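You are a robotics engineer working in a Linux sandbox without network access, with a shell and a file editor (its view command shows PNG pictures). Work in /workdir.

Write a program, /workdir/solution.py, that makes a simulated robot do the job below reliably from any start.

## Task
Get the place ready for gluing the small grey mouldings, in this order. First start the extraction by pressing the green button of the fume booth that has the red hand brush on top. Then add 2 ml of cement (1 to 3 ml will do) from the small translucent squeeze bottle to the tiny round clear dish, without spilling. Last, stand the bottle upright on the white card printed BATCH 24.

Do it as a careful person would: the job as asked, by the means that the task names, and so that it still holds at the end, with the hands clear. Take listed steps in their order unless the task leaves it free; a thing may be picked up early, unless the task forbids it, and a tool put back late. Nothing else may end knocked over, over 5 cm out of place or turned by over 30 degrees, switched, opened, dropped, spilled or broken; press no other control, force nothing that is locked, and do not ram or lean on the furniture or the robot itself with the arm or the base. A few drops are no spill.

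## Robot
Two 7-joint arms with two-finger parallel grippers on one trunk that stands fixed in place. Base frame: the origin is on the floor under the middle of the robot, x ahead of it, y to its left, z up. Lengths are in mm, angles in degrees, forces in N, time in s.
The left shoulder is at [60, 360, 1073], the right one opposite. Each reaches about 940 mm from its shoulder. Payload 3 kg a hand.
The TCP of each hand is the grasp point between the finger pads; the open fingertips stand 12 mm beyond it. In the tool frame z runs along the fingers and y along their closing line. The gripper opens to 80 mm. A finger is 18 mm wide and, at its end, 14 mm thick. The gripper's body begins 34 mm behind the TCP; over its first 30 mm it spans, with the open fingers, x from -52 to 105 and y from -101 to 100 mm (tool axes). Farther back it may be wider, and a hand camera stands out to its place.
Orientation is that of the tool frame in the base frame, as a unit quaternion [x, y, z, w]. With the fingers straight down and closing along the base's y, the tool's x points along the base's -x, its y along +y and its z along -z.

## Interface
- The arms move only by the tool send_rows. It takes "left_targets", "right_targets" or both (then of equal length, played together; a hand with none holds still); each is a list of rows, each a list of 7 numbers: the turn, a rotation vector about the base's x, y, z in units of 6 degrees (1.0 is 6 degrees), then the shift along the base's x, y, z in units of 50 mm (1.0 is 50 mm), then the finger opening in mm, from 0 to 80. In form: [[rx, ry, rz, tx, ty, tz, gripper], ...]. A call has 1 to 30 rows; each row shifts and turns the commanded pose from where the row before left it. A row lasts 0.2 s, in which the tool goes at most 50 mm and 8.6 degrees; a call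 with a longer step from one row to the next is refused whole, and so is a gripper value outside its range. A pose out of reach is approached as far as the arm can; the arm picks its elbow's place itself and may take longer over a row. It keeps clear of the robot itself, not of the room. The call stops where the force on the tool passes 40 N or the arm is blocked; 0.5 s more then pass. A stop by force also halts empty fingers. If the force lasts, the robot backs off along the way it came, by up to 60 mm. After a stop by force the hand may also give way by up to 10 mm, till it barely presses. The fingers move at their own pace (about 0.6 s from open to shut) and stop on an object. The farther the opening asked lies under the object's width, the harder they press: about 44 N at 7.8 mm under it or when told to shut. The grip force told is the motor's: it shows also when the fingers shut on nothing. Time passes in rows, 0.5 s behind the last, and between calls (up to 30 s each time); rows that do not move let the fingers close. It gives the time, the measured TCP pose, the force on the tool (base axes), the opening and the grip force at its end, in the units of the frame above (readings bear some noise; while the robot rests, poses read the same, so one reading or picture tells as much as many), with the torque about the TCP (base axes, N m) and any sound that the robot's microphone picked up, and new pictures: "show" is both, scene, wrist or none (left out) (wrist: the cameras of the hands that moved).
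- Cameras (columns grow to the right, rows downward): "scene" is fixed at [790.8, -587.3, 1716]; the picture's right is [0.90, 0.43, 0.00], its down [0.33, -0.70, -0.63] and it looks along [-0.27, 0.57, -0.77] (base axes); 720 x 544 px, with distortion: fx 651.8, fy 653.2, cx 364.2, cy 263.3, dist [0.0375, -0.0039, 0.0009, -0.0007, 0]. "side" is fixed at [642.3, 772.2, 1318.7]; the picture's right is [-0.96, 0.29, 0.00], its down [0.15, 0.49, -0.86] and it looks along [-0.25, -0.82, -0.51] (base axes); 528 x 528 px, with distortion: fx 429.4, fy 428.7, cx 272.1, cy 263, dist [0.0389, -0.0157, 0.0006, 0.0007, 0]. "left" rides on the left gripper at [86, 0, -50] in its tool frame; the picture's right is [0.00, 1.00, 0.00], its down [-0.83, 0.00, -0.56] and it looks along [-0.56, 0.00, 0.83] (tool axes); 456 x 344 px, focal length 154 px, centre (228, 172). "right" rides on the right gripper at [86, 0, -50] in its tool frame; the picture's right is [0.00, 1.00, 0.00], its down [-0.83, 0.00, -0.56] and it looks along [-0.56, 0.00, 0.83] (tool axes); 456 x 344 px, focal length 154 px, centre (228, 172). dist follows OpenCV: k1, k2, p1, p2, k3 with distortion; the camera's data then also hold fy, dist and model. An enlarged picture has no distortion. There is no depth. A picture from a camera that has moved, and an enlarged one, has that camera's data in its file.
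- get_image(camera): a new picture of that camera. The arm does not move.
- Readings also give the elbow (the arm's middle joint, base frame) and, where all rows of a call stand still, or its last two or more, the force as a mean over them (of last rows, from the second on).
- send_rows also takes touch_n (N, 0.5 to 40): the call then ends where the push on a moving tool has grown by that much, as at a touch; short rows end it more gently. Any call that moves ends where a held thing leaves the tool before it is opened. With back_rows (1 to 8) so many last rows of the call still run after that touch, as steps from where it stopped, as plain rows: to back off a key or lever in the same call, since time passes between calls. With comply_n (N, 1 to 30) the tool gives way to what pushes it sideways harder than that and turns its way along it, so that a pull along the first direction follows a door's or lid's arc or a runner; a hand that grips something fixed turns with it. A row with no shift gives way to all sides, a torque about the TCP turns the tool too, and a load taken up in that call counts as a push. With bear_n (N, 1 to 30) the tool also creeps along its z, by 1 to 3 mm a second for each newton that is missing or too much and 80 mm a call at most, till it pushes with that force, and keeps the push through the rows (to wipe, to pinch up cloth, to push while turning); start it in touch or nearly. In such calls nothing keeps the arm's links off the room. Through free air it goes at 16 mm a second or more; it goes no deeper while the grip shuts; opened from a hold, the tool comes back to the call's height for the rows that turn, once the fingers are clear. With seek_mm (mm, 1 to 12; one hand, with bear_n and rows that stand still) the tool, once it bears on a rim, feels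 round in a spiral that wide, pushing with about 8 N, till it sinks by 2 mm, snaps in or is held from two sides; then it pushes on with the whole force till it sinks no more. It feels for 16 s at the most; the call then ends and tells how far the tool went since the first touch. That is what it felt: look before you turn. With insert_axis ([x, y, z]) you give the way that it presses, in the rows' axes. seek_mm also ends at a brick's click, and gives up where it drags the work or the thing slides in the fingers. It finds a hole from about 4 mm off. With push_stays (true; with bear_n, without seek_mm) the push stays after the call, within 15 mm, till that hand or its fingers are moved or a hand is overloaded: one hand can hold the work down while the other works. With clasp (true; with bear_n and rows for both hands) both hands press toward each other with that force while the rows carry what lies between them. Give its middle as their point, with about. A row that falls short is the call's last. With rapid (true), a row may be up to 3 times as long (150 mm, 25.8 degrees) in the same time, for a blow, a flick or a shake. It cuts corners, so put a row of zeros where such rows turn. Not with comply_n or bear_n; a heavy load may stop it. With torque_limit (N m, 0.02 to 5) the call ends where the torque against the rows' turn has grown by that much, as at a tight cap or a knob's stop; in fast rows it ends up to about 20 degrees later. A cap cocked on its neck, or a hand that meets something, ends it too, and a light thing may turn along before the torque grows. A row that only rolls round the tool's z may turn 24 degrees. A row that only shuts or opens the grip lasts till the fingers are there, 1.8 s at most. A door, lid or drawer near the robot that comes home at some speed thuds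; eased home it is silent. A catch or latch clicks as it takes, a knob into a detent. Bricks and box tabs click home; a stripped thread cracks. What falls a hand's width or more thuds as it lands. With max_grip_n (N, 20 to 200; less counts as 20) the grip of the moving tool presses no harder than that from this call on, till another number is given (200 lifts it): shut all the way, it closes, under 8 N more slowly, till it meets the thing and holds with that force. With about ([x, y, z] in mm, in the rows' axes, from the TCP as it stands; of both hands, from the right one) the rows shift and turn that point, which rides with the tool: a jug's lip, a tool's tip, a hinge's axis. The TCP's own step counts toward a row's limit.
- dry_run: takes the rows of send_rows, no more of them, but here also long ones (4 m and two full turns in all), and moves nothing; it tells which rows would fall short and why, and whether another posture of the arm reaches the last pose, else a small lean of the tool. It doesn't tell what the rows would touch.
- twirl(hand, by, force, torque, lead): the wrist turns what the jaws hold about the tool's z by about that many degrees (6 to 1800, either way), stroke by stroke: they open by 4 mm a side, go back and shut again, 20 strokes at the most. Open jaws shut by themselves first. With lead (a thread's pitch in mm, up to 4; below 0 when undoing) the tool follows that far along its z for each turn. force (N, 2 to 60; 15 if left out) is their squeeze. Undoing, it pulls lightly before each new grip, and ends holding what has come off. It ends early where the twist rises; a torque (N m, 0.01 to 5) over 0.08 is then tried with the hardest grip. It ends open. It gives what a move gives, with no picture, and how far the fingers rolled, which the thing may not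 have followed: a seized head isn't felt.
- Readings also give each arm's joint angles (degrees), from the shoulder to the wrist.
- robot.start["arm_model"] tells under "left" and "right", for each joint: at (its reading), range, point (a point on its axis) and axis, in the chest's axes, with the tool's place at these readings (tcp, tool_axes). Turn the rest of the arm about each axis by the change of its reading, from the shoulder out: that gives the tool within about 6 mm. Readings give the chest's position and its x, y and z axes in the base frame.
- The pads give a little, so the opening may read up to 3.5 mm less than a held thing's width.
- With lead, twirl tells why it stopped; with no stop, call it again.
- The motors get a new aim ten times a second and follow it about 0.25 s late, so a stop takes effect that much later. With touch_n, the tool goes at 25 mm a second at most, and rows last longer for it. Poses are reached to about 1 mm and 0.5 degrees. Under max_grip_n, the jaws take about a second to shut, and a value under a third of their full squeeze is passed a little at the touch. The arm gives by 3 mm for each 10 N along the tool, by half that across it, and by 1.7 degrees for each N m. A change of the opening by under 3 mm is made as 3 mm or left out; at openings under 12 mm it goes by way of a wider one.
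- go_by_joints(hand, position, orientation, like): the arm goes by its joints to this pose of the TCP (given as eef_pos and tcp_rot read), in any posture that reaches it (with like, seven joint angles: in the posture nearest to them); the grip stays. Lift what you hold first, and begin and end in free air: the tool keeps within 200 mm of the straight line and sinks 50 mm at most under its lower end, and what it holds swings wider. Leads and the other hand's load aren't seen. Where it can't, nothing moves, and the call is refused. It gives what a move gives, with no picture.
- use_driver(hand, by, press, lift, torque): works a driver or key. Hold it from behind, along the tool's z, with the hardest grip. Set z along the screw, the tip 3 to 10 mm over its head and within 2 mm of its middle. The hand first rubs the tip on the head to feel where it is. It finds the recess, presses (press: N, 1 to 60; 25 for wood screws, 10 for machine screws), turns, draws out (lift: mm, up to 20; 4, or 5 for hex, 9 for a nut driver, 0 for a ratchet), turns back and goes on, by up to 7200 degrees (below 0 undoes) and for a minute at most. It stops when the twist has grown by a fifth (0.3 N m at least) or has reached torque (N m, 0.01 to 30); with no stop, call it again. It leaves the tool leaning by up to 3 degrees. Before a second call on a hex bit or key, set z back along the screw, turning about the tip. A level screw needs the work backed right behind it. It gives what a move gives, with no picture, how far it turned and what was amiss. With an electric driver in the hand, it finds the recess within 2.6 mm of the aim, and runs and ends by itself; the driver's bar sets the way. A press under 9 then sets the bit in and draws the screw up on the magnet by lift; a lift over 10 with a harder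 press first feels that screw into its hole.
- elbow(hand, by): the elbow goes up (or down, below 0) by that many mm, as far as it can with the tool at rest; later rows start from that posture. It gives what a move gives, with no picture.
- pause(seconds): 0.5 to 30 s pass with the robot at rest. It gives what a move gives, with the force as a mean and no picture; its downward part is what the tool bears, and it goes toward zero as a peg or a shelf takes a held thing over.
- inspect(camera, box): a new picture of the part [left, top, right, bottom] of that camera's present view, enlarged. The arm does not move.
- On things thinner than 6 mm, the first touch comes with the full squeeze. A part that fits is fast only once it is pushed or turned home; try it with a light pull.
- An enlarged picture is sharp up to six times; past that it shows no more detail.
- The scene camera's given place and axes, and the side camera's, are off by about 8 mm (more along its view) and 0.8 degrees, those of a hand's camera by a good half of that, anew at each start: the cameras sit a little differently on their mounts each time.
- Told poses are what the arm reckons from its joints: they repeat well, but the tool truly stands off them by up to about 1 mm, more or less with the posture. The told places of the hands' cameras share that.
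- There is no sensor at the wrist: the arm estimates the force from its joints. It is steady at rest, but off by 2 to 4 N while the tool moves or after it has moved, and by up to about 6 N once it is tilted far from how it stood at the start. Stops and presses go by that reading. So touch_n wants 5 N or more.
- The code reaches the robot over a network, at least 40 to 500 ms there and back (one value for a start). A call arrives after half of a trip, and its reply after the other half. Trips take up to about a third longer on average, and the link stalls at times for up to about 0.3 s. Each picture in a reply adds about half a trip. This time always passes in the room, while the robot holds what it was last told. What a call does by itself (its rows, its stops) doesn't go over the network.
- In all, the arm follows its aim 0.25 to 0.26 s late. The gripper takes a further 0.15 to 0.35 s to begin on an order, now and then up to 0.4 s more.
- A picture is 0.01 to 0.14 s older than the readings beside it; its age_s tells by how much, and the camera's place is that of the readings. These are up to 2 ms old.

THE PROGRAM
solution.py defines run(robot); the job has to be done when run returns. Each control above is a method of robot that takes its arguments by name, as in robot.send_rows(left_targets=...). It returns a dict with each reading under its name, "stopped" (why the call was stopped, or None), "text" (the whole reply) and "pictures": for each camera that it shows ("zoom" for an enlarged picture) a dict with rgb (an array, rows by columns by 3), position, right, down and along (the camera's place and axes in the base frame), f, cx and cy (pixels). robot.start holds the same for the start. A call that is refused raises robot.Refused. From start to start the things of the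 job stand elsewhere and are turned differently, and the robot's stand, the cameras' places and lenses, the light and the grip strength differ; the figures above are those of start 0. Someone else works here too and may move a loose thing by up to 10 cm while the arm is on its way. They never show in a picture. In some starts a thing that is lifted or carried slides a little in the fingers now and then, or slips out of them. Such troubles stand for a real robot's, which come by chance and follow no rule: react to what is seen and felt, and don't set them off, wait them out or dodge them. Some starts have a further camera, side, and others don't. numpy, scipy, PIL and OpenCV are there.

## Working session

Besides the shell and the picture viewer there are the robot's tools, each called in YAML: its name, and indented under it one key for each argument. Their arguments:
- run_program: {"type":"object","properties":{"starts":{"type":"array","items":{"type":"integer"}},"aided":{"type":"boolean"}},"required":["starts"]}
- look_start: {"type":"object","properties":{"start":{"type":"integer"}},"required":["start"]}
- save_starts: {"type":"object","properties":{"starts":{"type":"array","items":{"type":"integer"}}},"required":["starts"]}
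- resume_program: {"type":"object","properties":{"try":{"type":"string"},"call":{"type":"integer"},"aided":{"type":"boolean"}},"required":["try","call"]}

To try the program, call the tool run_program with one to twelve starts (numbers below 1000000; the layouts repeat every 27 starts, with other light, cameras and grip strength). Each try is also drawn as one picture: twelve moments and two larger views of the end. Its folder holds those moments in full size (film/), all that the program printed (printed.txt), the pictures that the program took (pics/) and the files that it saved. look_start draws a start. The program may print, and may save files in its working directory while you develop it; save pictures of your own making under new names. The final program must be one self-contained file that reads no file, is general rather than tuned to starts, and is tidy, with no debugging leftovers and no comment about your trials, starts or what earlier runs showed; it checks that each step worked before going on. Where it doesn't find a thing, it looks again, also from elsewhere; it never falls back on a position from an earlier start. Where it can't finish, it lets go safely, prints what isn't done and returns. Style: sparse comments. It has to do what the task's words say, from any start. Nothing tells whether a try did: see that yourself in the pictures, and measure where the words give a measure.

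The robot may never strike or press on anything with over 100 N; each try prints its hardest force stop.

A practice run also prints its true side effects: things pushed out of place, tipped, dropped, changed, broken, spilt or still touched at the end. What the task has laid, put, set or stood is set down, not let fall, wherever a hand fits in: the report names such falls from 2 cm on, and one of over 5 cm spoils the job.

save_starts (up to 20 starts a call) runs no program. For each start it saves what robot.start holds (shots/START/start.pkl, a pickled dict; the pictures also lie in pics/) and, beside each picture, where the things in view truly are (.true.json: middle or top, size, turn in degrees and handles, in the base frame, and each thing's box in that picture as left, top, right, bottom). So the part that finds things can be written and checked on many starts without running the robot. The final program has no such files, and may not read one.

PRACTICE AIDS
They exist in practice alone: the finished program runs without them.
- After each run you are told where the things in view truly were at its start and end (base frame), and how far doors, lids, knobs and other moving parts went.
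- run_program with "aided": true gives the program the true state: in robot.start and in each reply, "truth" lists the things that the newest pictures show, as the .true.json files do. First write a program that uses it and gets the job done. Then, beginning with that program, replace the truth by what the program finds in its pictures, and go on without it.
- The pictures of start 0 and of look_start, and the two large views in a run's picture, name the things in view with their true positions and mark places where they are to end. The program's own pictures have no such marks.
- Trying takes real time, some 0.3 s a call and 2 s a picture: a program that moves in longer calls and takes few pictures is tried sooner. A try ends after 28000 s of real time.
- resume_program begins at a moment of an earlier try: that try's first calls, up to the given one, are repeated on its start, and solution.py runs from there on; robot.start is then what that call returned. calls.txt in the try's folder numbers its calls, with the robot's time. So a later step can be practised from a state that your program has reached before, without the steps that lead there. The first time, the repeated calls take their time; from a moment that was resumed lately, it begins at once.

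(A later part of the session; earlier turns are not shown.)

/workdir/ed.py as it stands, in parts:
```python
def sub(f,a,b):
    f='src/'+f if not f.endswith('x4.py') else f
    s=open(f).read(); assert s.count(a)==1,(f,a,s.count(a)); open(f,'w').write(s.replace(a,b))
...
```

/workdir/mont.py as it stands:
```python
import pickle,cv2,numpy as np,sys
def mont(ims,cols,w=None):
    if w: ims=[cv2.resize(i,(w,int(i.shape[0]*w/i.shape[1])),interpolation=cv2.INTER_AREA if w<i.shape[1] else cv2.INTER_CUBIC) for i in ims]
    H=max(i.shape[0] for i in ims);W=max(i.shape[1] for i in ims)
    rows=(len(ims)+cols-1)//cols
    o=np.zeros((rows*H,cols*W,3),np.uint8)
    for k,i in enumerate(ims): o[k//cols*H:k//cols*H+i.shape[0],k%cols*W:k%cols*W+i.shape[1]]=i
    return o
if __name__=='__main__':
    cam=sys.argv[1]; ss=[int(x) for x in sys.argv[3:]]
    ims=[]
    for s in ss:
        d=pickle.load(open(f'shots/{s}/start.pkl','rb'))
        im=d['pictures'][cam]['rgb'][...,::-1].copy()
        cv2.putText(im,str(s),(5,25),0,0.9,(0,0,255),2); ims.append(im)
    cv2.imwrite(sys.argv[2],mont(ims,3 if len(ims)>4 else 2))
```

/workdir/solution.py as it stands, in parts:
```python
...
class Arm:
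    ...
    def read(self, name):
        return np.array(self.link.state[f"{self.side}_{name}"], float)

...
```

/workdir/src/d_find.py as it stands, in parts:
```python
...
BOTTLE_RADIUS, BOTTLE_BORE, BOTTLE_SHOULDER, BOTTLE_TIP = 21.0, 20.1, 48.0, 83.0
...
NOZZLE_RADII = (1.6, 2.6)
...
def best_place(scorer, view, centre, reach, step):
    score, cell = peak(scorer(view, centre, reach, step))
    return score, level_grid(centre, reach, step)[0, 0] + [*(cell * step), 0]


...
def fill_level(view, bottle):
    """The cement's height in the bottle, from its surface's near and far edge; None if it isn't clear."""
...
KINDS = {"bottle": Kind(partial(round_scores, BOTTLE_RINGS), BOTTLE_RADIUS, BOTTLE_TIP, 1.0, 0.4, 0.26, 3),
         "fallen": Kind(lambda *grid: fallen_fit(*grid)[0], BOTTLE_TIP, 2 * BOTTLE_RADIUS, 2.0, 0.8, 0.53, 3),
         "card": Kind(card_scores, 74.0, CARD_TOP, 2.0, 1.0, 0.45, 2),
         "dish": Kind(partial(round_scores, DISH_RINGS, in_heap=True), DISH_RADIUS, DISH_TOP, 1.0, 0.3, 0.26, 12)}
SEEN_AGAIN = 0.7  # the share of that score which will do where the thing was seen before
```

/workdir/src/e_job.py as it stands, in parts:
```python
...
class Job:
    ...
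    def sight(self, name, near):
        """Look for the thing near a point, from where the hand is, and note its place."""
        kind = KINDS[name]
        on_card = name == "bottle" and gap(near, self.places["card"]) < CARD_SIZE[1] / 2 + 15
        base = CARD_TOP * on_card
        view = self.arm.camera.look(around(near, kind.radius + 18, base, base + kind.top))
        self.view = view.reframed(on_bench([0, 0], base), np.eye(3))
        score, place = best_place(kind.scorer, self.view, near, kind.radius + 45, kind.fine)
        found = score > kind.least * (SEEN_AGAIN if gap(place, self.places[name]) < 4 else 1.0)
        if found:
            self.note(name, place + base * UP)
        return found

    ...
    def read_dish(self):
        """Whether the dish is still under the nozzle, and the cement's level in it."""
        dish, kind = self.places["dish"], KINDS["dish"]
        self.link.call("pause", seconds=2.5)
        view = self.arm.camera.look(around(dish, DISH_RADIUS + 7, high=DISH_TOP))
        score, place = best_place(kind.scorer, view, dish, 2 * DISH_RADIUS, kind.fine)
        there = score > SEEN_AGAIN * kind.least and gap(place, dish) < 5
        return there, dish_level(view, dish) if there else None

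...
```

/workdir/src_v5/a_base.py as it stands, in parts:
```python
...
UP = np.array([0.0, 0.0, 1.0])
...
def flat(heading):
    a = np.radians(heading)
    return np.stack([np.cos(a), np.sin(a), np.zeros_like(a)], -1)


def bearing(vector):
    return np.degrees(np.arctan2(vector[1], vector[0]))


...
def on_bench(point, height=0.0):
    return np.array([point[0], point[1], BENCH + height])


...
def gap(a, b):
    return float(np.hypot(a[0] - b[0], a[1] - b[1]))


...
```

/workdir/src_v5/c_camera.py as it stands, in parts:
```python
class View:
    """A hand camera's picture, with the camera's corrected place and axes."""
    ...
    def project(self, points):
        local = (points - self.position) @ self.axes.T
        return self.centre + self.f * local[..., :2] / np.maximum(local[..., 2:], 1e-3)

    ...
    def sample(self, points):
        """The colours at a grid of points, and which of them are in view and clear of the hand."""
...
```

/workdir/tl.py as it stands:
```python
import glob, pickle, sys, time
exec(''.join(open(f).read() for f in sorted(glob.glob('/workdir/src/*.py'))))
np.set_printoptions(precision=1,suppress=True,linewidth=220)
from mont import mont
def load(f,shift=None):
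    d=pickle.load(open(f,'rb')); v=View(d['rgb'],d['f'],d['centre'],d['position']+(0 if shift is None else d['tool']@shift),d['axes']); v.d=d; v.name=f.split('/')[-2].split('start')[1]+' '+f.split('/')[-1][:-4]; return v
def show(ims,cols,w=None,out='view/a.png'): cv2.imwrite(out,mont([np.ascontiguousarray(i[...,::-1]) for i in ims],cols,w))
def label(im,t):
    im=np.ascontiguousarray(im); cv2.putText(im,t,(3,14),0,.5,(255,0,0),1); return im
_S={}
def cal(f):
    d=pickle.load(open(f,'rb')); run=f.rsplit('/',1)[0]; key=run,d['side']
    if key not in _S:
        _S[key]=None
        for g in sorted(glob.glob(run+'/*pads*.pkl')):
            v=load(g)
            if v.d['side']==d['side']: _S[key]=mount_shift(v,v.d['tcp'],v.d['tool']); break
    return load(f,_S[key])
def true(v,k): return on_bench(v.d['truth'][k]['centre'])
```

```bash
cd /workdir && python - <<'EOF'
from tl import *
ims=[]
for n in (72,81,96,109,135,148):
    ims.append(label(cv2.imread(f'runs/065_start176/pics/{n:03d}_zoom.png')[...,::-1],str(n)))
show(ims,3,420)
for f in sorted(glob.glob('runs/065_start171/*.pkl'),key=lambda f:int(f.split('/')[-1].split('_')[0]))[47:66]:
    d=pickle.load(open(f,'rb')); print(f[-13:],d['truth']['card']['centre'],d['truth']['bottle']['centre'],d['tcp'])
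EOF
```

```text
[ WARN:0@0.306] global loadsave.cpp:275 findDecoder imread_('runs/065_start176/pics/081_zoom.png'): can't open/read file: check file path/integrity
Traceback (most recent call last):
  File "<stdin>", line 4, in <module>
TypeError: 'NoneType' object is not subscriptable
```

View /workdir/view/a.png

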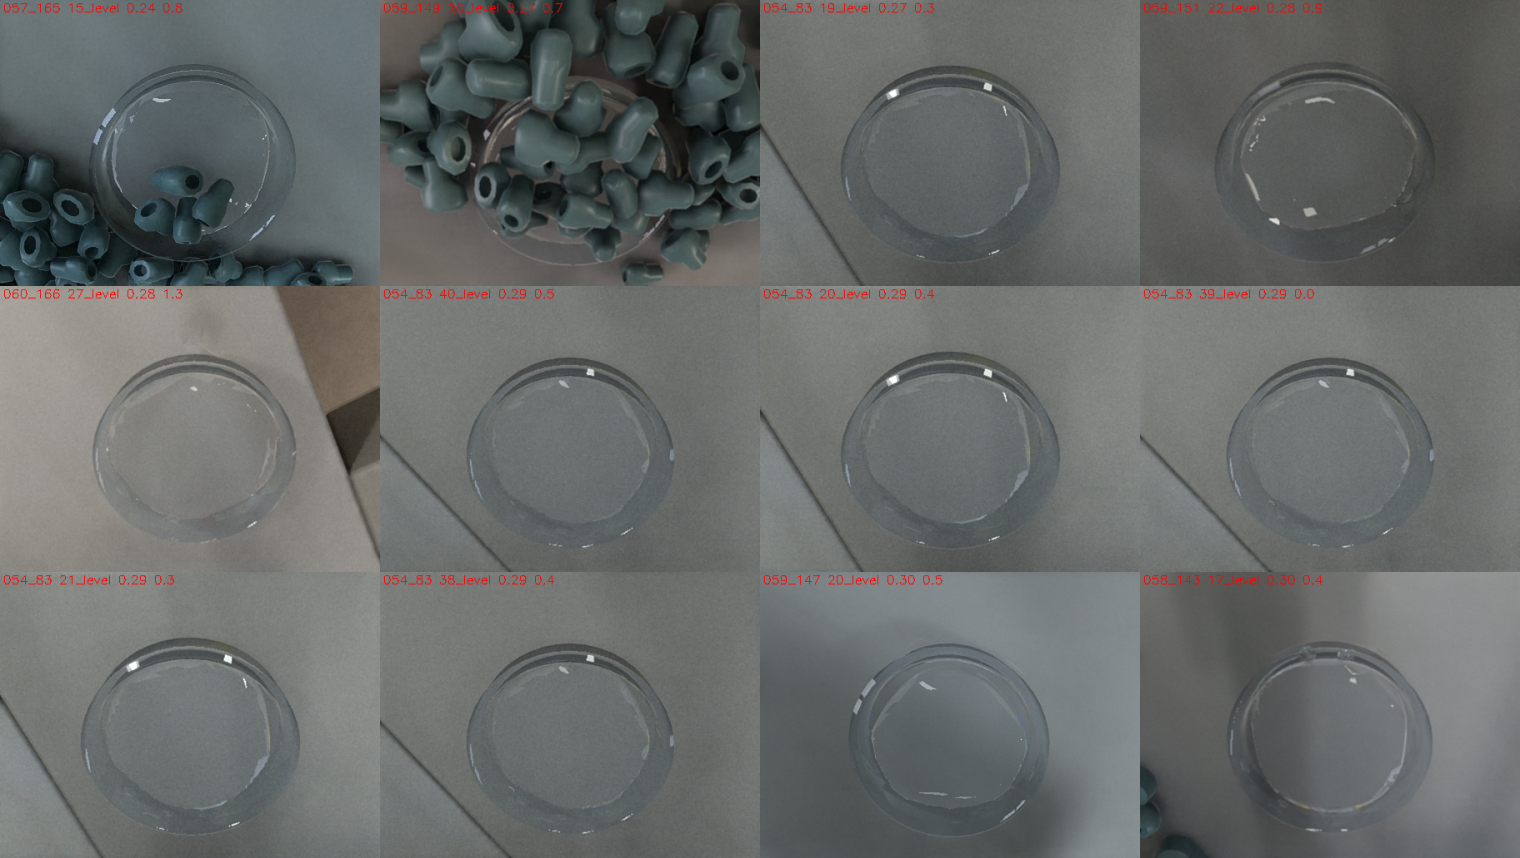

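```bash
cd /workdir && ls runs/065_start176/pics | grep png | tr '\n' ' '; python - <<'EOF'
from tl import *
for f in sorted(glob.glob('runs/065_start171/*.pkl'),key=lambda f:int(f.split('/')[-1].split('_')[0]))[49:68]:
    d=pickle.load(open(f,'rb')); print(f[-13:],d['truth']['card']['centre'],d['truth']['bottle']['centre'],d['tcp'])
fs=sorted(glob.glob('runs/065_start176/*_level.pkl')+glob.glob('runs/065_start176/*_dish.pkl'))
show([label(load(f).rgb,load(f).name) for f in fs[:12]],4,380)
EOF
```

```text
000_left.png 000_right.png 000_scene.png 000_side.png 002_zoom.png 005_zoom.png 007_right.png 008_zoom.png 009_zoom.png 015_zoom.png 023_zoom.png 024_zoom.png 025_zoom.png 027_zoom.png 029_zoom.png 030_zoom.png 031_zoom.png 033_zoom.png 036_zoom.png 038_zoom.png 042_zoom.png 047_zoom.png 050_zoom.png 052_zoom.png 055_zoom.png 059_zoom.png 062_zoom.png 064_zoom.png 067_zoom.png 069_zoom.png 072_zoom.png 074_zoom.png 075_zoom.png 078_zoom.png 080_zoom.png 083_zoom.png 085_zoom.png 088_zoom.png 089_zoom.png 093_zoom.png 100_zoom.png 104_zoom.png 106_zoom.png 110_zoom.png 113_zoom.png 115_zoom.png 117_zoom.png 118_zoom.png 122_zoom.png 124_zoom.png 128_zoom.png 130_zoom.png 132_zoom.png 133_zoom.png 137_zoom.png 139_zoom.png 143_zoom.png 145_zoom.png 147_zoom.png 148_zoom.png 152_zoom.png 154_zoom.png 158_zoom.png 160_zoom.png 162_zoom.png 163_zoom.png 167_zoom.png 169_zoom.png 172_zoom.png 174_zoom.png 177_zoom.png 178_zoom.png 181_zoom.png 183_zoom.png 187_zoom.png 189_zoom.png 192_zoom.png 195_zoom.png 198_zoom.png 202_zoom.png 204_zoom.png 206_zoom.png 208_zoom.png 210_zoom.png 213_zoom.png 217_zoom.png 219_zoom.png 221_zoom.png 223_zoom.png 227_zoom.png 229_zoom.png 231_zoom.png 233_zoom.png 235_zoom.png 237_zoom.png 238_zoom.png 240_zoom.png 243_zoom.png 245_zoom.png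 247_zoom.png 249_zoom.png 251_zoom.png 255_zoom.png 259_zoom.png 260_zoom.png 261_zoom.png 262_zoom.png 264_zoom.png 265_zoom.png 266_zoom.png 267_zoom.png 269_zoom.png 271_zoom.png 273_zoom.png 277_zoom.png 279_zoom.png 281_zoom.png 283_zoom.png 285_zoom.png 287_zoom.png 289_zoom.png 290_zoom.png 292_zoom.png 294_zoom.png 297_zoom.png 301_zoom.png 303_zoom.png /50_level.pkl [310.0, 366.0, 751.0] [421.0, 218.0, 791.0] [420.9 214.6 790.3]
1/51_hold.pkl [310.0, 366.0, 751.0] [424.0, 222.0, 811.0] [424.1 222.2 807.7]
1/52_hold.pkl [310.0, 366.0, 751.0] [426.0, 260.0, 811.0] [426.5 260.2 807.5]
1/53_hold.pkl [310.0, 366.0, 751.0] [433.0, 318.0, 812.0] [432.5 317.3 808.1]
1/54_hold.pkl [310.0, 366.0, 751.0] [440.0, 326.0, 792.0] [439.8 326.3 788.2]
55_bottle.pkl [310.0, 366.0, 751.0] [440.0, 327.0, 791.0] [511.2 255.5 828.4]
56_bottle.pkl [310.0, 366.0, 751.0] [440.0, 327.0, 791.0] [537.6 352.7 828.6]
1/57_hold.pkl [359.0, 393.0, 751.0] [440.0, 327.0, 791.0] [440.4 327.  788.4]
1/58_hold.pkl [359.0, 393.0, 751.0] [439.0, 327.0, 801.0] [440.5 326.8 808.1]
1/59_hold.pkl [359.0, 393.0, 751.0] [441.0, 327.0, 792.0] [442.8 327.2 798.2]
60_bottle.pkl [359.0, 393.0, 751.0] [446.0, 312.0, 791.0] [540.1 353.2 838.6]
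61_bottle.pkl [359.0, 393.0, 751.0] [446.0, 312.0, 791.0] [542.6 337.6 827.6]
1/62_hold.pkl [359.0, 393.0, 751.0] [446.0, 312.0, 791.0] [446.4 312.9 788.1]
1/63_hold.pkl [359.0, 393.0, 751.0] [446.0, 312.0, 811.0] [446.3 311.9 808.1]
1/64_hold.pkl [359.0, 393.0, 751.0] [450.0, 344.0, 812.0] [449.8 343.6 807.9]
1/65_hold.pkl [359.0, 393.0, 751.0] [455.0, 392.0, 814.0] [455.2 391.8 810.6]
1/66_hold.pkl [359.0, 393.0, 751.0] [456.0, 407.0, 813.0] [456.4 407.3 809.6]
1/67_card.pkl [359.0, 393.0, 751.0] [456.0, 407.0, 813.0] [456.4 407.3 809.6]
1/68_hold.pkl [359.0, 393.0, 751.0] [436.0, 414.0, 814.0] [436.5 413.9 810.1]
```

View /workdir/view/a.png

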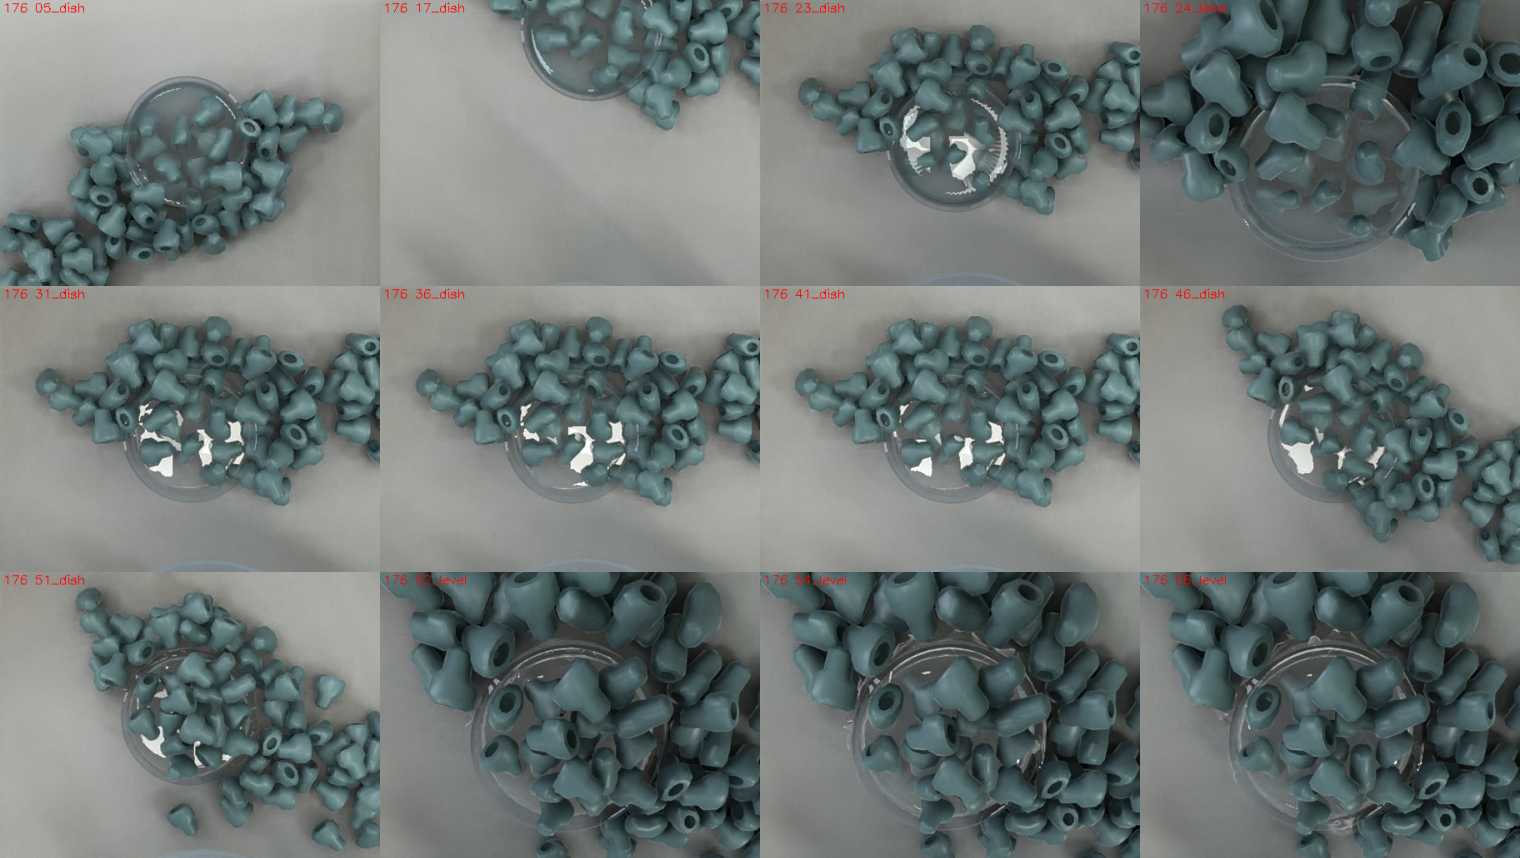

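```bash
cd /workdir; cat > t_dl2.py <<'EOF'
from tl import *
import json
k=KINDS['dish']; p=np.array([649.,461,750])
for f in sorted(glob.glob('runs/065_start176/pics/*_zoom.json')):
    j=json.load(open(f)); c=j.get('camera',j)
    pos=np.array(c['position'])
    if gap(pos,p)<60 and pos[2]<830:
        v=View(cv2.imread(f[:-4]+'png')[...,::-1].copy(),c['f'],np.array([c['cx'],c['cy']])-.5,pos,np.array([c[a] for a in ('right','down','along')]))
        if np.linalg.norm(v.project(p)-[228,172])>100: continue
        s,q=best_place(k.scorer,v,p,34,k.fine); print(f[-13:-10],'%.2f %.1f'%(s,gap(p,q)),end=' | ')
print()
# bare places in the same kind of view
r=[]
for f in sorted(glob.glob('runs/06[01]_*/*_card.pkl'))[:60]:
    v=load(f); 
    if v.position[2]>900: continue
    for off in (75,-75):
        p=on_bench(v.d['place'])+off*v.axes[0]; r.append(round(best_place(k.scorer,v,p,20,k.fine)[0],2))
print(sorted(r))
EOF
python t_dl2.py
```

```text
093 0.24 6.9 | 104 0.15 7.1 | 122 0.15 6.9 | 137 0.14 6.8 | 152 0.16 7.0 | 167 0.19 7.0 | 181 0.19 7.1 | 187 0.22 6.1 | 192 0.22 6.2 | 198 0.22 6.4 | 
[np.float64(0.05), np.float64(0.05)]
```

```bash
cd /workdir && python - <<'EOF'
from ed import *
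sub('e_job.py','there = score > SEEN_AGAIN * kind.least and gap(place, dish) < 5','there = score > kind.least / 3 and gap(place, dish) < 5')
sub('d_find.py','''SEEN_AGAIN = 0.7  # the share of that score which will do where the thing was seen before
''','')
sub('e_job.py','''        found = score > kind.least * (SEEN_AGAIN if''','''        # Less is asked of a thing that shows up just where it was before.
        found = score > kind.least * (0.65 if''')
EOF
python build.py dev.py x4.py; python -m pyflakes src/../solution.py 2>&1 | head; python - <<'EOF'
import re,glob
s=''.join(open(f).read() for f in sorted(glob.glob('/workdir/src/*.py')))
import ast
names=set()
for n in ast.walk(ast.parse(s)):
    if isinstance(n,(ast.FunctionDef,ast.ClassDef)): names.add(n.name)
    elif isinstance(n,ast.Name) and isinstance(n.ctx,ast.Store): names.add(n.id)
    elif isinstance(n,ast.Attribute) and isinstance(n.ctx,ast.Store): names.add(n.attr)
    elif isinstance(n,ast.arg): names.add(n.arg)
print([n for n in names if len(re.findall(r'\b'+n+r'\b',s))<2])
print(max(map(len,s.split('\n'))), sum(len(l)>125 for l in s.split('\n')))
EOF
```

```text
python3.13: No module named pyflakes
[]
145 13
```

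run_program:
  starts: [203,190,192,212,230,217]

```text
start 203: the program ran to its end; ended at 196 s after 130 calls; force stops 0; side effects: none; picture: runs/066_start203/film.png
truly, at the start (base frame, mm): green start button of the left fume booth middle [844.0, -163.0, 898.0], slid to -0.0 (shut 0.0, open 4.0); squeeze bottle of plastic cement middle [585.0, 164.0, 791.0], turned 124.0 degrees; clear cement dish middle [649.0, 461.0, 753.0], turned 143.0 degrees; batch card middle [388.0, 247.0, 751.0], turned 77.0 degrees; plain-headed moulding middle [650.0, 327.0, 754.0], turned -65.0 degrees; cone peg middle [620.0, 271.0, 752.0], turned 10.0 degrees; cone peg middle [586.0, 254.0, 752.0], turned 150.0 degrees; cone peg middle [602.0, 251.0, 752.0], turned 160.0 degrees; cone peg middle [632.0, 258.0, 752.0], turned -120.0 degrees; cone peg middle [615.0, 245.0, 752.0], turned -10.0 degrees; cone peg middle [630.0, 242.0, 752.0], turned 110.0 degrees; cone peg middle [609.0, 213.0, 752.0], turned -140.0 degrees; sheet of paper with paint spots middle [908.0, 455.0, 1060.0], its own corners [[854.0, 506.0, 1060.0], [862.0, 396.0, 1060.0], [962.0, 403.0, 1060.0], [954.0, 513.0, 1060.0]], 100% lying open; cone peg middle [682.0, 177.0, 752.0], turned 50.0 degrees; crumpled tape scrap middle [757.0, 235.0, 753.0], turned -125.0 degrees; blue dispensing needle middle [748.0, 218.0, 753.0], turned -148.0 degrees
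truly, at the end (base frame, mm): green start button of the left fume booth middle [844.0, -163.0, 898.0], slid to -0.0 (shut 0.0, open 4.0); squeeze bottle of plastic cement middle [389.0, 246.0, 794.0], turned 86.0 degrees; clear cement dish middle [649.0, 461.0, 753.0], turned 143.0 degrees; batch card middle [388.0, 247.0, 751.0], turned 77.0 degrees
truly, parts that move: green start button of the left fume booth slides from 0 (shut) to 4 (open) mm: -0 at the start, -0 to 3.5 on the way, -0 at the end; red stop button of the left fume booth slides from 0 (shut) to 4 (open) mm: -0 at the start, -0 to -0 on the way, -0 at the end; fan speed knob of the left fume booth turns from 0 (shut) to 120 (open) degrees: 0 at the start, 0 to 0 on the way, 0 at the end
survey| 38 b 0.55 [584.4 163.9] | 41 c 0.73 [388.2 246.9] | 47 d 0.52 [648.7 460.6] | 53 b 0.41 [584.9 163.8] | 57 b 0.34 [584.2 164.1] | FILL 24.2| .20.1 .......81 d 0.46 [648.7 461.3] | 
DOSE h-330 l0 L None| (8.4) 19.6 (10.2) 18.9 (12.2) .>20.2 L None| (12.7) .>19.2 L None| (12.8) .>19.5 L None| given 1.58/1.58| h4.7 p70 [-36.9  -0.1  12.5]|....notouch -0.5| .153 b 0.30 [584.1 163.3] | 158 b 0.31 [584.  163.5] | FILL 23.4| 159 b 0.34 [583.9 163.5] | .20.0 .......175 c 0.60 [388.  246.8] | ..touch 0.4| .187 b 0.31 [388.1 245.8] | 192 b 0.31 [388.1 246. ] | FILL 23.2| byfill 1.27| Done: the extraction is on, about 1.3 ml were added, and the bottle stands on the card.

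start 190: the program ran to its end; ended at 237 s after 134 calls; force stops 0; side effects: none; picture: runs/066_start190/film.png
truly, at the start (base frame, mm): green start button of the left fume booth middle [844.0, -213.0, 898.0], slid to -0.0 (shut 0.0, open 4.0); squeeze bottle of plastic cement middle [570.0, 122.0, 791.0], turned -160.0 degrees; clear cement dish middle [685.0, 395.0, 753.0], turned 120.0 degrees; batch card middle [362.0, 191.0, 751.0], turned 153.0 degrees; red stop button of the left fume booth middle [844.0, -219.0, 985.0], slid to -0.0 (shut 0.0, open 4.0); big blue parts bin middle [639.0, -307.0, 790.0], turned -95.0 degrees; fan speed knob of the left fume booth middle [841.0, -219.0, 820.0], turned to 0.0 degrees (shut 0.0, open 120.0); black-headed moulding middle [654.0, -55.0, 754.0], turned 80.0 degrees; cone peg middle [586.0, 204.0, 752.0], turned 150.0 degrees; black-headed moulding middle [677.0, -48.0, 754.0], turned -80.0 degrees; cone peg middle [606.0, 220.0, 752.0], turned -70.0 degrees; cone peg middle [594.0, 187.0, 752.0], turned -30.0 degrees; cone peg middle [602.0, 201.0, 752.0], turned 160.0 degrees; cone peg middle [586.0, 173.0, 752.0], turned 70.0 degrees; black-headed moulding middle [642.0, -37.0, 754.0], turned -130.0 degrees; cone peg middle [620.0, 221.0, 752.0], turned 10.0 degrees
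truly, at the end (base frame, mm): green start button of the left fume booth middle [844.0, -213.0, 898.0], slid to -0.0 (shut 0.0, open 4.0); squeeze bottle of plastic cement middle [362.0, 191.0, 794.0], turned 153.0 degrees; clear cement dish middle [686.0, 395.0, 753.0], turned 119.0 degrees; batch card middle [362.0, 191.0, 751.0], turned 153.0 degrees
truly, parts that move: green start button of the left fume booth slides from 0 (shut) to 4 (open) mm: -0 at the start, -0 to 3.7 on the way, -0 at the end; red stop button of the left fume booth slides from 0 (shut) to 4 (open) mm: -0 at the start, -0 to -0 on the way, -0 at the end; fan speed knob of the left fume booth turns from 0 (shut) to 120 (open) degrees: 0 at the start, 0 to 0 on the way, 0 at the end
survey| 45 b 0.44 [571.4 123.1] | 49 c 0.72 [362.3 191.5] | 55 d 0.53 [685.6 394.8] | 62 b 0.43 [571.6 123.2] | 70 b 0.38 [569.1 121.6] | FILL 24.25| .18.4 .....j+0.3 .99 d 0.61 [685.5 394.2] | 
DOSE h-300 l4 L None| (9.6) 18.8 (12.8) .>19.7 L None| (12.9) .>19.0 L None| (13.1) .>19.2 L None| (12.5) .>19.5 L None| given 1.76/1.76| .....notouch -1.0| .185 b 0.37 [568.2 122.3] | 190 b 0.34 [568.  122.4] | FILL 23.35| 192 b 0.35 [568.1 122.5] | .18.5 .......213 c 0.71 [361.6 190.8] | ..touch 0.4| .227 b 0.36 [361.7 191. ] | 233 b 0.37 [361.4 190.8] | FILL 23.2| byfill 1.33| Done: the extraction is on, about 1.5 ml were added, and the bottle stands on the card.

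start 192: the program ran to its end; ended at 223 s after 148 calls; force stops 0; side effects: none; picture: runs/066_start192/film.png
truly, at the start (base frame, mm): green start button of the left fume booth middle [894.0, -213.0, 898.0], slid to -0.0 (shut 0.0, open 4.0); squeeze bottle of plastic cement middle [632.0, 341.0, 791.0], turned -170.0 degrees; clear cement dish middle [745.0, 388.0, 753.0], turned -38.0 degrees; batch card middle [408.0, 274.0, 751.0], turned 162.0 degrees; red stop button of the left fume booth middle [894.0, -219.0, 985.0], slid to -0.0 (shut 0.0, open 4.0); big blue parts bin middle [689.0, -307.0, 790.0], turned -95.0 degrees; cone peg middle [656.0, 220.0, 752.0], turned -70.0 degrees; cone peg middle [636.0, 204.0, 752.0], turned 150.0 degrees; plain-headed moulding middle [700.0, 277.0, 754.0], turned -65.0 degrees; cone peg middle [670.0, 221.0, 752.0], turned 10.0 degrees; cone peg middle [652.0, 201.0, 752.0], turned 160.0 degrees; black-headed moulding middle [704.0, -55.0, 754.0], turned 80.0 degrees; cone peg middle [644.0, 187.0, 752.0], turned -30.0 degrees; black-headed moulding middle [692.0, -37.0, 754.0], turned -130.0 degrees; cone peg middle [665.0, 195.0, 752.0], turned -10.0 degrees; black-headed moulding middle [663.0, -12.0, 754.0], turned 110.0 degrees
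truly, at the end (base frame, mm): green start button of the left fume booth middle [894.0, -213.0, 898.0], slid to -0.0 (shut 0.0, open 4.0); squeeze bottle of plastic cement middle [408.0, 274.0, 794.0], turned -92.0 degrees; clear cement dish middle [746.0, 388.0, 753.0], turned -38.0 degrees; batch card middle [408.0, 274.0, 751.0], turned 162.0 degrees
truly, parts that move: green start button of the left fume booth slides from 0 (shut) to 4 (open) mm: -0 at the start, -0 to 3.8 on the way, -0 at the end; red stop button of the left fume booth slides from 0 (shut) to 4 (open) mm: -0 at the start, -0 to -0 on the way, -0 at the end; fan speed knob of the left fume booth turns from 0 (shut) to 120 (open) degrees: 0 at the start, 0 to 0 on the way, 0 at the end
survey| 39 b 0.55 [632.7 340.3] | 43 c 0.70 [409.1 273. ] | 48 d 0.58 [745.7 386.7] | 54 b 0.51 [631.4 340.2] | 58 b 0.35 [630.8 340. ] | FILL 24.45| .16.7 .h19.0 p66 [-53.6   0.4  19.9]|ASIDE| touch 2.5| h2.5 p66 [-55.8   0.4  21.2]|75 b 0.34 [668.3 327.5] | 77 b 0.34 [668.5 327.5] | .16.9 ...90 d 0.33 [744.7 387. ] | 
DOSE h45 l4 L None| (11.0) .>16.7 L None| (10.8) .>16.9 L None| (11.9) .>16.9 L None| (11.7) .>16.9 L None| (11.8) .>16.3 L None| given 1.72/1.72| .touch 0.0| .161 b 0.32 [658.7 342.1] d18| 166 b 0.32 [658.7 342.2] | FILL 23.5| 167 b 0.31 [658.5 342.2] | .17.2 ...h18.9 p66 [-49.8   0.2  27.3]|ASIDE| touch 4.5| h3.6 p66 [-53.3  -0.   28.1]|188 b 0.46 [554.6 274.9] | 190 b 0.43 [554.5 274.8] | .16.8 ....203 c 0.64 [407.3 273.6] | ..touch -0.5| .214 b 0.34 [407.5 272.9] | 219 b 0.33 [407.6 272.6] | FILL 23.85| byfill 0.76| Done: the extraction is on, about 1.5 ml were added, and the bottle stands on the card.

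start 212: the program ran to its end; ended at 288 s after 162 calls; force stops 0; side effects: none; picture: runs/066_start212/film.png
truly, at the start (base frame, mm): green start button of the left fume booth middle [894.0, -213.0, 898.0], slid to -0.0 (shut 0.0, open 4.0); squeeze bottle of plastic cement middle [550.0, 242.0, 791.0], turned 56.0 degrees; clear cement dish middle [753.0, 345.0, 753.0], turned 5.0 degrees; batch card middle [492.0, 436.0, 751.0], turned -118.0 degrees; cone peg middle [636.0, 204.0, 752.0], turned 150.0 degrees; cone peg middle [656.0, 220.0, 752.0], turned -70.0 degrees; cone peg middle [652.0, 201.0, 752.0], turned 160.0 degrees; cone peg middle [644.0, 188.0, 752.0], turned -30.0 degrees; cone peg middle [636.0, 173.0, 752.0], turned 70.0 degrees; cone peg middle [670.0, 222.0, 752.0], turned 10.0 degrees; cone peg middle [665.0, 195.0, 752.0], turned -10.0 degrees; plain-headed moulding middle [700.0, 277.0, 754.0], turned -65.0 degrees; cone peg middle [657.0, 181.0, 752.0], turned 25.0 degrees; cone peg middle [682.0, 208.0, 752.0], turned -120.0 degrees; cone peg middle [659.0, 163.0, 752.0], turned -140.0 degrees; cone peg middle [680.0, 192.0, 752.0], turned 110.0 degrees
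truly, at the end (base frame, mm): green start button of the left fume booth middle [894.0, -213.0, 898.0], slid to -0.0 (shut 0.0, open 4.0); squeeze bottle of plastic cement middle [492.0, 436.0, 794.0], turned -92.0 degrees; clear cement dish middle [753.0, 345.0, 753.0], turned 4.0 degrees; batch card middle [492.0, 436.0, 751.0], turned -118.0 degrees
truly, parts that move: green start button of the left fume booth slides from 0 (shut) to 4 (open) mm: -0 at the start, -0 to 3.8 on the way, -0 at the end; red stop button of the left fume booth slides from 0 (shut) to 4 (open) mm: -0 at the start, -0 to -0 on the way, -0 at the end; fan speed knob of the left fume booth turns from 0 (shut) to 120 (open) degrees: 0 at the start, 0 to 0 on the way, 0 at the end
survey| 46 b 0.57 [550.5 240.9] | 50 c 0.71 [493.3 435.4] | 57 d 0.58 [753.2 345.6] | 63 b 0.43 [550.  241.9] | 66 b 0.41 [549.1 240. ] | FILL 23.05| .22.0 ......92 d 0.67 [752.9 342.9] | 
DOSE h-330 l0 L None| (9.5) 20.8 (11.4) .>21.4 L None| (11.0) .>21.8 L None| given 1.55/1.55| .h2.5 p66 [-36.    0.2  14.9]|..touch 0.4| .155 b 0.39 [548.9 239.6] | 160 b 0.40 [548.9 239.6] | FILL 23.0| 162 b 0.42 [548.9 239.8] | .22.0 .......188 d 0.55 [753.2 342.4] | 
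DOSE h-285 l0 L None| (8.8) 21.7 (11.8) .>21.7 L None| given 1.54/2.28| .....touch 0.7| .240 b 0.40 [549.6 240. ] | 245 b 0.41 [549.5 239.8] | FILL 22.3| 247 b 0.41 [549.1 239.8] | .22.6 ....265 c 0.64 [492.3 435.2] | ..touch 0.2| .279 b 0.44 [493.  435.2] | 284 b 0.43 [492.9 435. ] | FILL 23.5| byfill -0.57| Done: the extraction is on, about 1.2 ml were added, and the bottle stands on the card.

start 230: the program ran to its end; ended at 235 s after 131 calls; force stops 0; side effects: none; picture: runs/066_start230/film.png
truly, at the start (base frame, mm): green start button of the left fume booth middle [844.0, -163.0, 898.0], slid to -0.0 (shut 0.0, open 4.0); squeeze bottle of plastic cement middle [585.0, 164.0, 791.0], turned 124.0 degrees; clear cement dish middle [649.0, 461.0, 753.0], turned 143.0 degrees; batch card middle [388.0, 247.0, 751.0], turned 77.0 degrees; red stop button of the left fume booth middle [844.0, -169.0, 985.0], slid to -0.0 (shut 0.0, open 4.0); big blue parts bin middle [639.0, -257.0, 790.0], turned -95.0 degrees; fan speed knob of the left fume booth middle [841.0, -169.0, 820.0], turned to 0.0 degrees (shut 0.0, open 120.0); black-headed moulding middle [654.0, -5.0, 754.0], turned 80.0 degrees; white stirring stick middle [829.0, -177.0, 753.0], turned 28.0 degrees; black-headed moulding middle [677.0, 2.0, 754.0], turned -80.0 degrees; black-headed moulding middle [642.0, 13.0, 754.0], turned -130.0 degrees; black-headed moulding middle [628.0, 29.0, 754.0], turned 170.0 degrees; black-headed moulding middle [706.0, 18.0, 754.0], turned 30.0 degrees; black-headed moulding middle [613.0, 38.0, 754.0], turned 110.0 degrees; plain-headed moulding middle [650.0, 327.0, 754.0], turned -65.0 degrees; black-headed moulding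 middle [599.0, 46.0, 754.0], turned -160.0 degrees
truly, at the end (base frame, mm): green start button of the left fume booth middle [844.0, -163.0, 898.0], slid to -0.0 (shut 0.0, open 4.0); squeeze bottle of plastic cement middle [388.0, 246.0, 794.0], turned 79.0 degrees; clear cement dish middle [649.0, 461.0, 753.0], turned 143.0 degrees; batch card middle [388.0, 247.0, 751.0], turned 77.0 degrees
truly, parts that move: green start button of the left fume booth slides from 0 (shut) to 4 (open) mm: -0 at the start, -0 to 3.4 on the way, -0 at the end; red stop button of the left fume booth slides from 0 (shut) to 4 (open) mm: -0 at the start, -0 to -0 on the way, -0 at the end; fan speed knob of the left fume booth turns from 0 (shut) to 120 (open) degrees: 0 at the start, 0 to 0 on the way, 0 at the end
survey| 46 b 0.54 [583.6 162.5] | 50 c 0.76 [388.1 245.6] | 56 d 0.52 [648.3 459.9] | 63 b 0.41 [583.9 162.7] | 68 b 0.33 [585.7 163.9] | FILL 24.65| .17.8 .......97 d 0.48 [649.5 460.6] | 
DOSE h-330 l0 L None| (12.0) .>17.7 L None| (12.3) .>17.3 L None| (12.1) .>17.5 L None| (12.5) .>17.3 L None| given 1.55/1.55| .....touch -1.1| .182 b 0.34 [586.6 162.5] | 187 b 0.32 [586.4 162.9] | FILL 23.4| 189 b 0.33 [586.5 163. ] | .18.6 .......211 c 0.59 [388.1 245.6] | ..touch 0.1| .225 b 0.33 [388.2 244.9] | 230 b 0.32 [388.5 244.6] | FILL 23.35| byfill 1.65| Done: the extraction is on, about 1.6 ml were added, and the bottle stands on the card.

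start 217: the program ran to its end; ended at 212 s after 128 calls; force stops 0; side effects: none; picture: runs/066_start217/film.png
truly, at the start (base frame, mm): green start button of the left fume booth middle [844.0, -213.0, 898.0], slid to -0.0 (shut 0.0, open 4.0); squeeze bottle of plastic cement middle [570.0, 122.0, 791.0], turned -160.0 degrees; clear cement dish middle [685.0, 395.0, 753.0], turned 120.0 degrees; batch card middle [362.0, 191.0, 751.0], turned 153.0 degrees; red stop button of the left fume booth middle [844.0, -219.0, 985.0], slid to -0.0 (shut 0.0, open 4.0); cone peg middle [606.0, 220.0, 752.0], turned -70.0 degrees; cone peg middle [586.0, 204.0, 752.0], turned 150.0 degrees; cone peg middle [602.0, 201.0, 752.0], turned 160.0 degrees; cone peg middle [620.0, 221.0, 752.0], turned 10.0 degrees; big blue parts bin middle [639.0, -307.0, 790.0], turned -95.0 degrees; plain-headed moulding middle [650.0, 277.0, 754.0], turned -65.0 degrees; cone peg middle [594.0, 187.0, 752.0], turned -30.0 degrees; cone peg middle [632.0, 208.0, 752.0], turned -120.0 degrees; cone peg middle [615.0, 195.0, 752.0], turned -10.0 degrees; cone peg middle [586.0, 173.0, 752.0], turned 70.0 degrees; cone peg middle [607.0, 181.0, 752.0], turned 25.0 degrees
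truly, at the end (base frame, mm): green start button of the left fume booth middle [844.0, -213.0, 898.0], slid to -0.0 (shut 0.0, open 4.0); squeeze bottle of plastic cement middle [361.0, 190.0, 794.0], turned 151.0 degrees; clear cement dish middle [686.0, 395.0, 753.0], turned 119.0 degrees; batch card middle [362.0, 191.0, 751.0], turned 153.0 degrees
truly, parts that move: green start button of the left fume booth slides from 0 (shut) to 4 (open) mm: -0 at the start, -0 to 3.6 on the way, -0 at the end; red stop button of the left fume booth slides from 0 (shut) to 4 (open) mm: -0 at the start, -0 to -0 on the way, -0 at the end; fan speed knob of the left fume booth turns from 0 (shut) to 120 (open) degrees: 0 at the start, 0 to 0 on the way, 0 at the end
survey| 41 b 0.42 [569.9 121.3] | 45 c 0.69 [361.3 190.6] | 52 d 0.54 [684.3 395.7] | 58 b 0.43 [570.9 122.9] | 65 b 0.34 [570.  122.4] | FILL 24.45| .18.0 .j-0.3 .....92 d 0.62 [684.6 395. ] | 
DOSE h-315 l4 L None| (7.9) 18.5 (11.6) .>18.8 L None| (11.8) .>18.5 L None| (12.5) .>19.0 L None| given 1.52/1.52| .....notouch -1.5| .164 b 0.32 [570.7 121.5] | 169 b 0.31 [571.  122.5] | FILL 23.7| 171 b 0.30 [570.4 123.5] | .18.7 .......189 c 0.67 [361.5 190. ] | ..notouch -0.1| .202 b 0.39 [361.8 189.3] | 207 b 0.37 [361.5 189.8] | FILL 23.3| byfill 1.46| Done: the extraction is on, about 1.2 ml were added, and the bottle stands on the card.
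```

```bash
cd /workdir && cat > t_fb.py <<'EOF'
from tl import *
def wall(v,c,R,hd,H,A=np.arange(-70,70,.5)):
    return v.sample(c+R*flat(hd+A)+H[:,None,None]*UP)[0]
ims=[]
for f in sys.argv[1:]:
    v=load(f); c=v.d['place']; _,c=best_place(partial(round_scores,[(BOTTLE_TIP,r) for r in NOZZLE_RADII]),v,c,6,.08)
    H=np.arange(36,-6,-.15); im=wall(v,c,20.5,bearing(v.position-c),H); im=(im-im.min((0,1)))/np.ptp(im,axis=(0,1))*255
    ims+= [label(v.rgb,v.name+' %s'%fill_level(v,c)),cv2.resize(im.astype(np.uint8),(456,344))]
show(ims,4,400)
EOF
ls runs/066_start212/*bottle* runs/066_start217/*bottle* | tr '\n' ' '; python t_fb.py $(ls runs/066_start212/*bottle.pkl | sed -n '3p;5p;8p') $(ls runs/066_start217/*bottle.pkl | sed -n '3p;5p;8p')
```

```text
runs/066_start212/03_bottle.pkl runs/066_start212/06_bottle.pkl runs/066_start212/07_bottle.pkl runs/066_start212/26_bottle.pkl runs/066_start212/27_bottle.pkl runs/066_start212/28_bottle.pkl runs/066_start212/47_bottle.pkl runs/066_start212/48_bottle.pkl runs/066_start212/49_bottle.pkl runs/066_start212/59_bottle.pkl runs/066_start212/60_bottle.pkl runs/066_start217/03_bottle.pkl runs/066_start217/06_bottle.pkl runs/066_start217/07_bottle.pkl runs/066_start217/30_bottle.pkl runs/066_start217/31_bottle.pkl runs/066_start217/32_bottle.pkl runs/066_start217/45_bottle.pkl runs/066_start217/46_bottle.pkl 
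```

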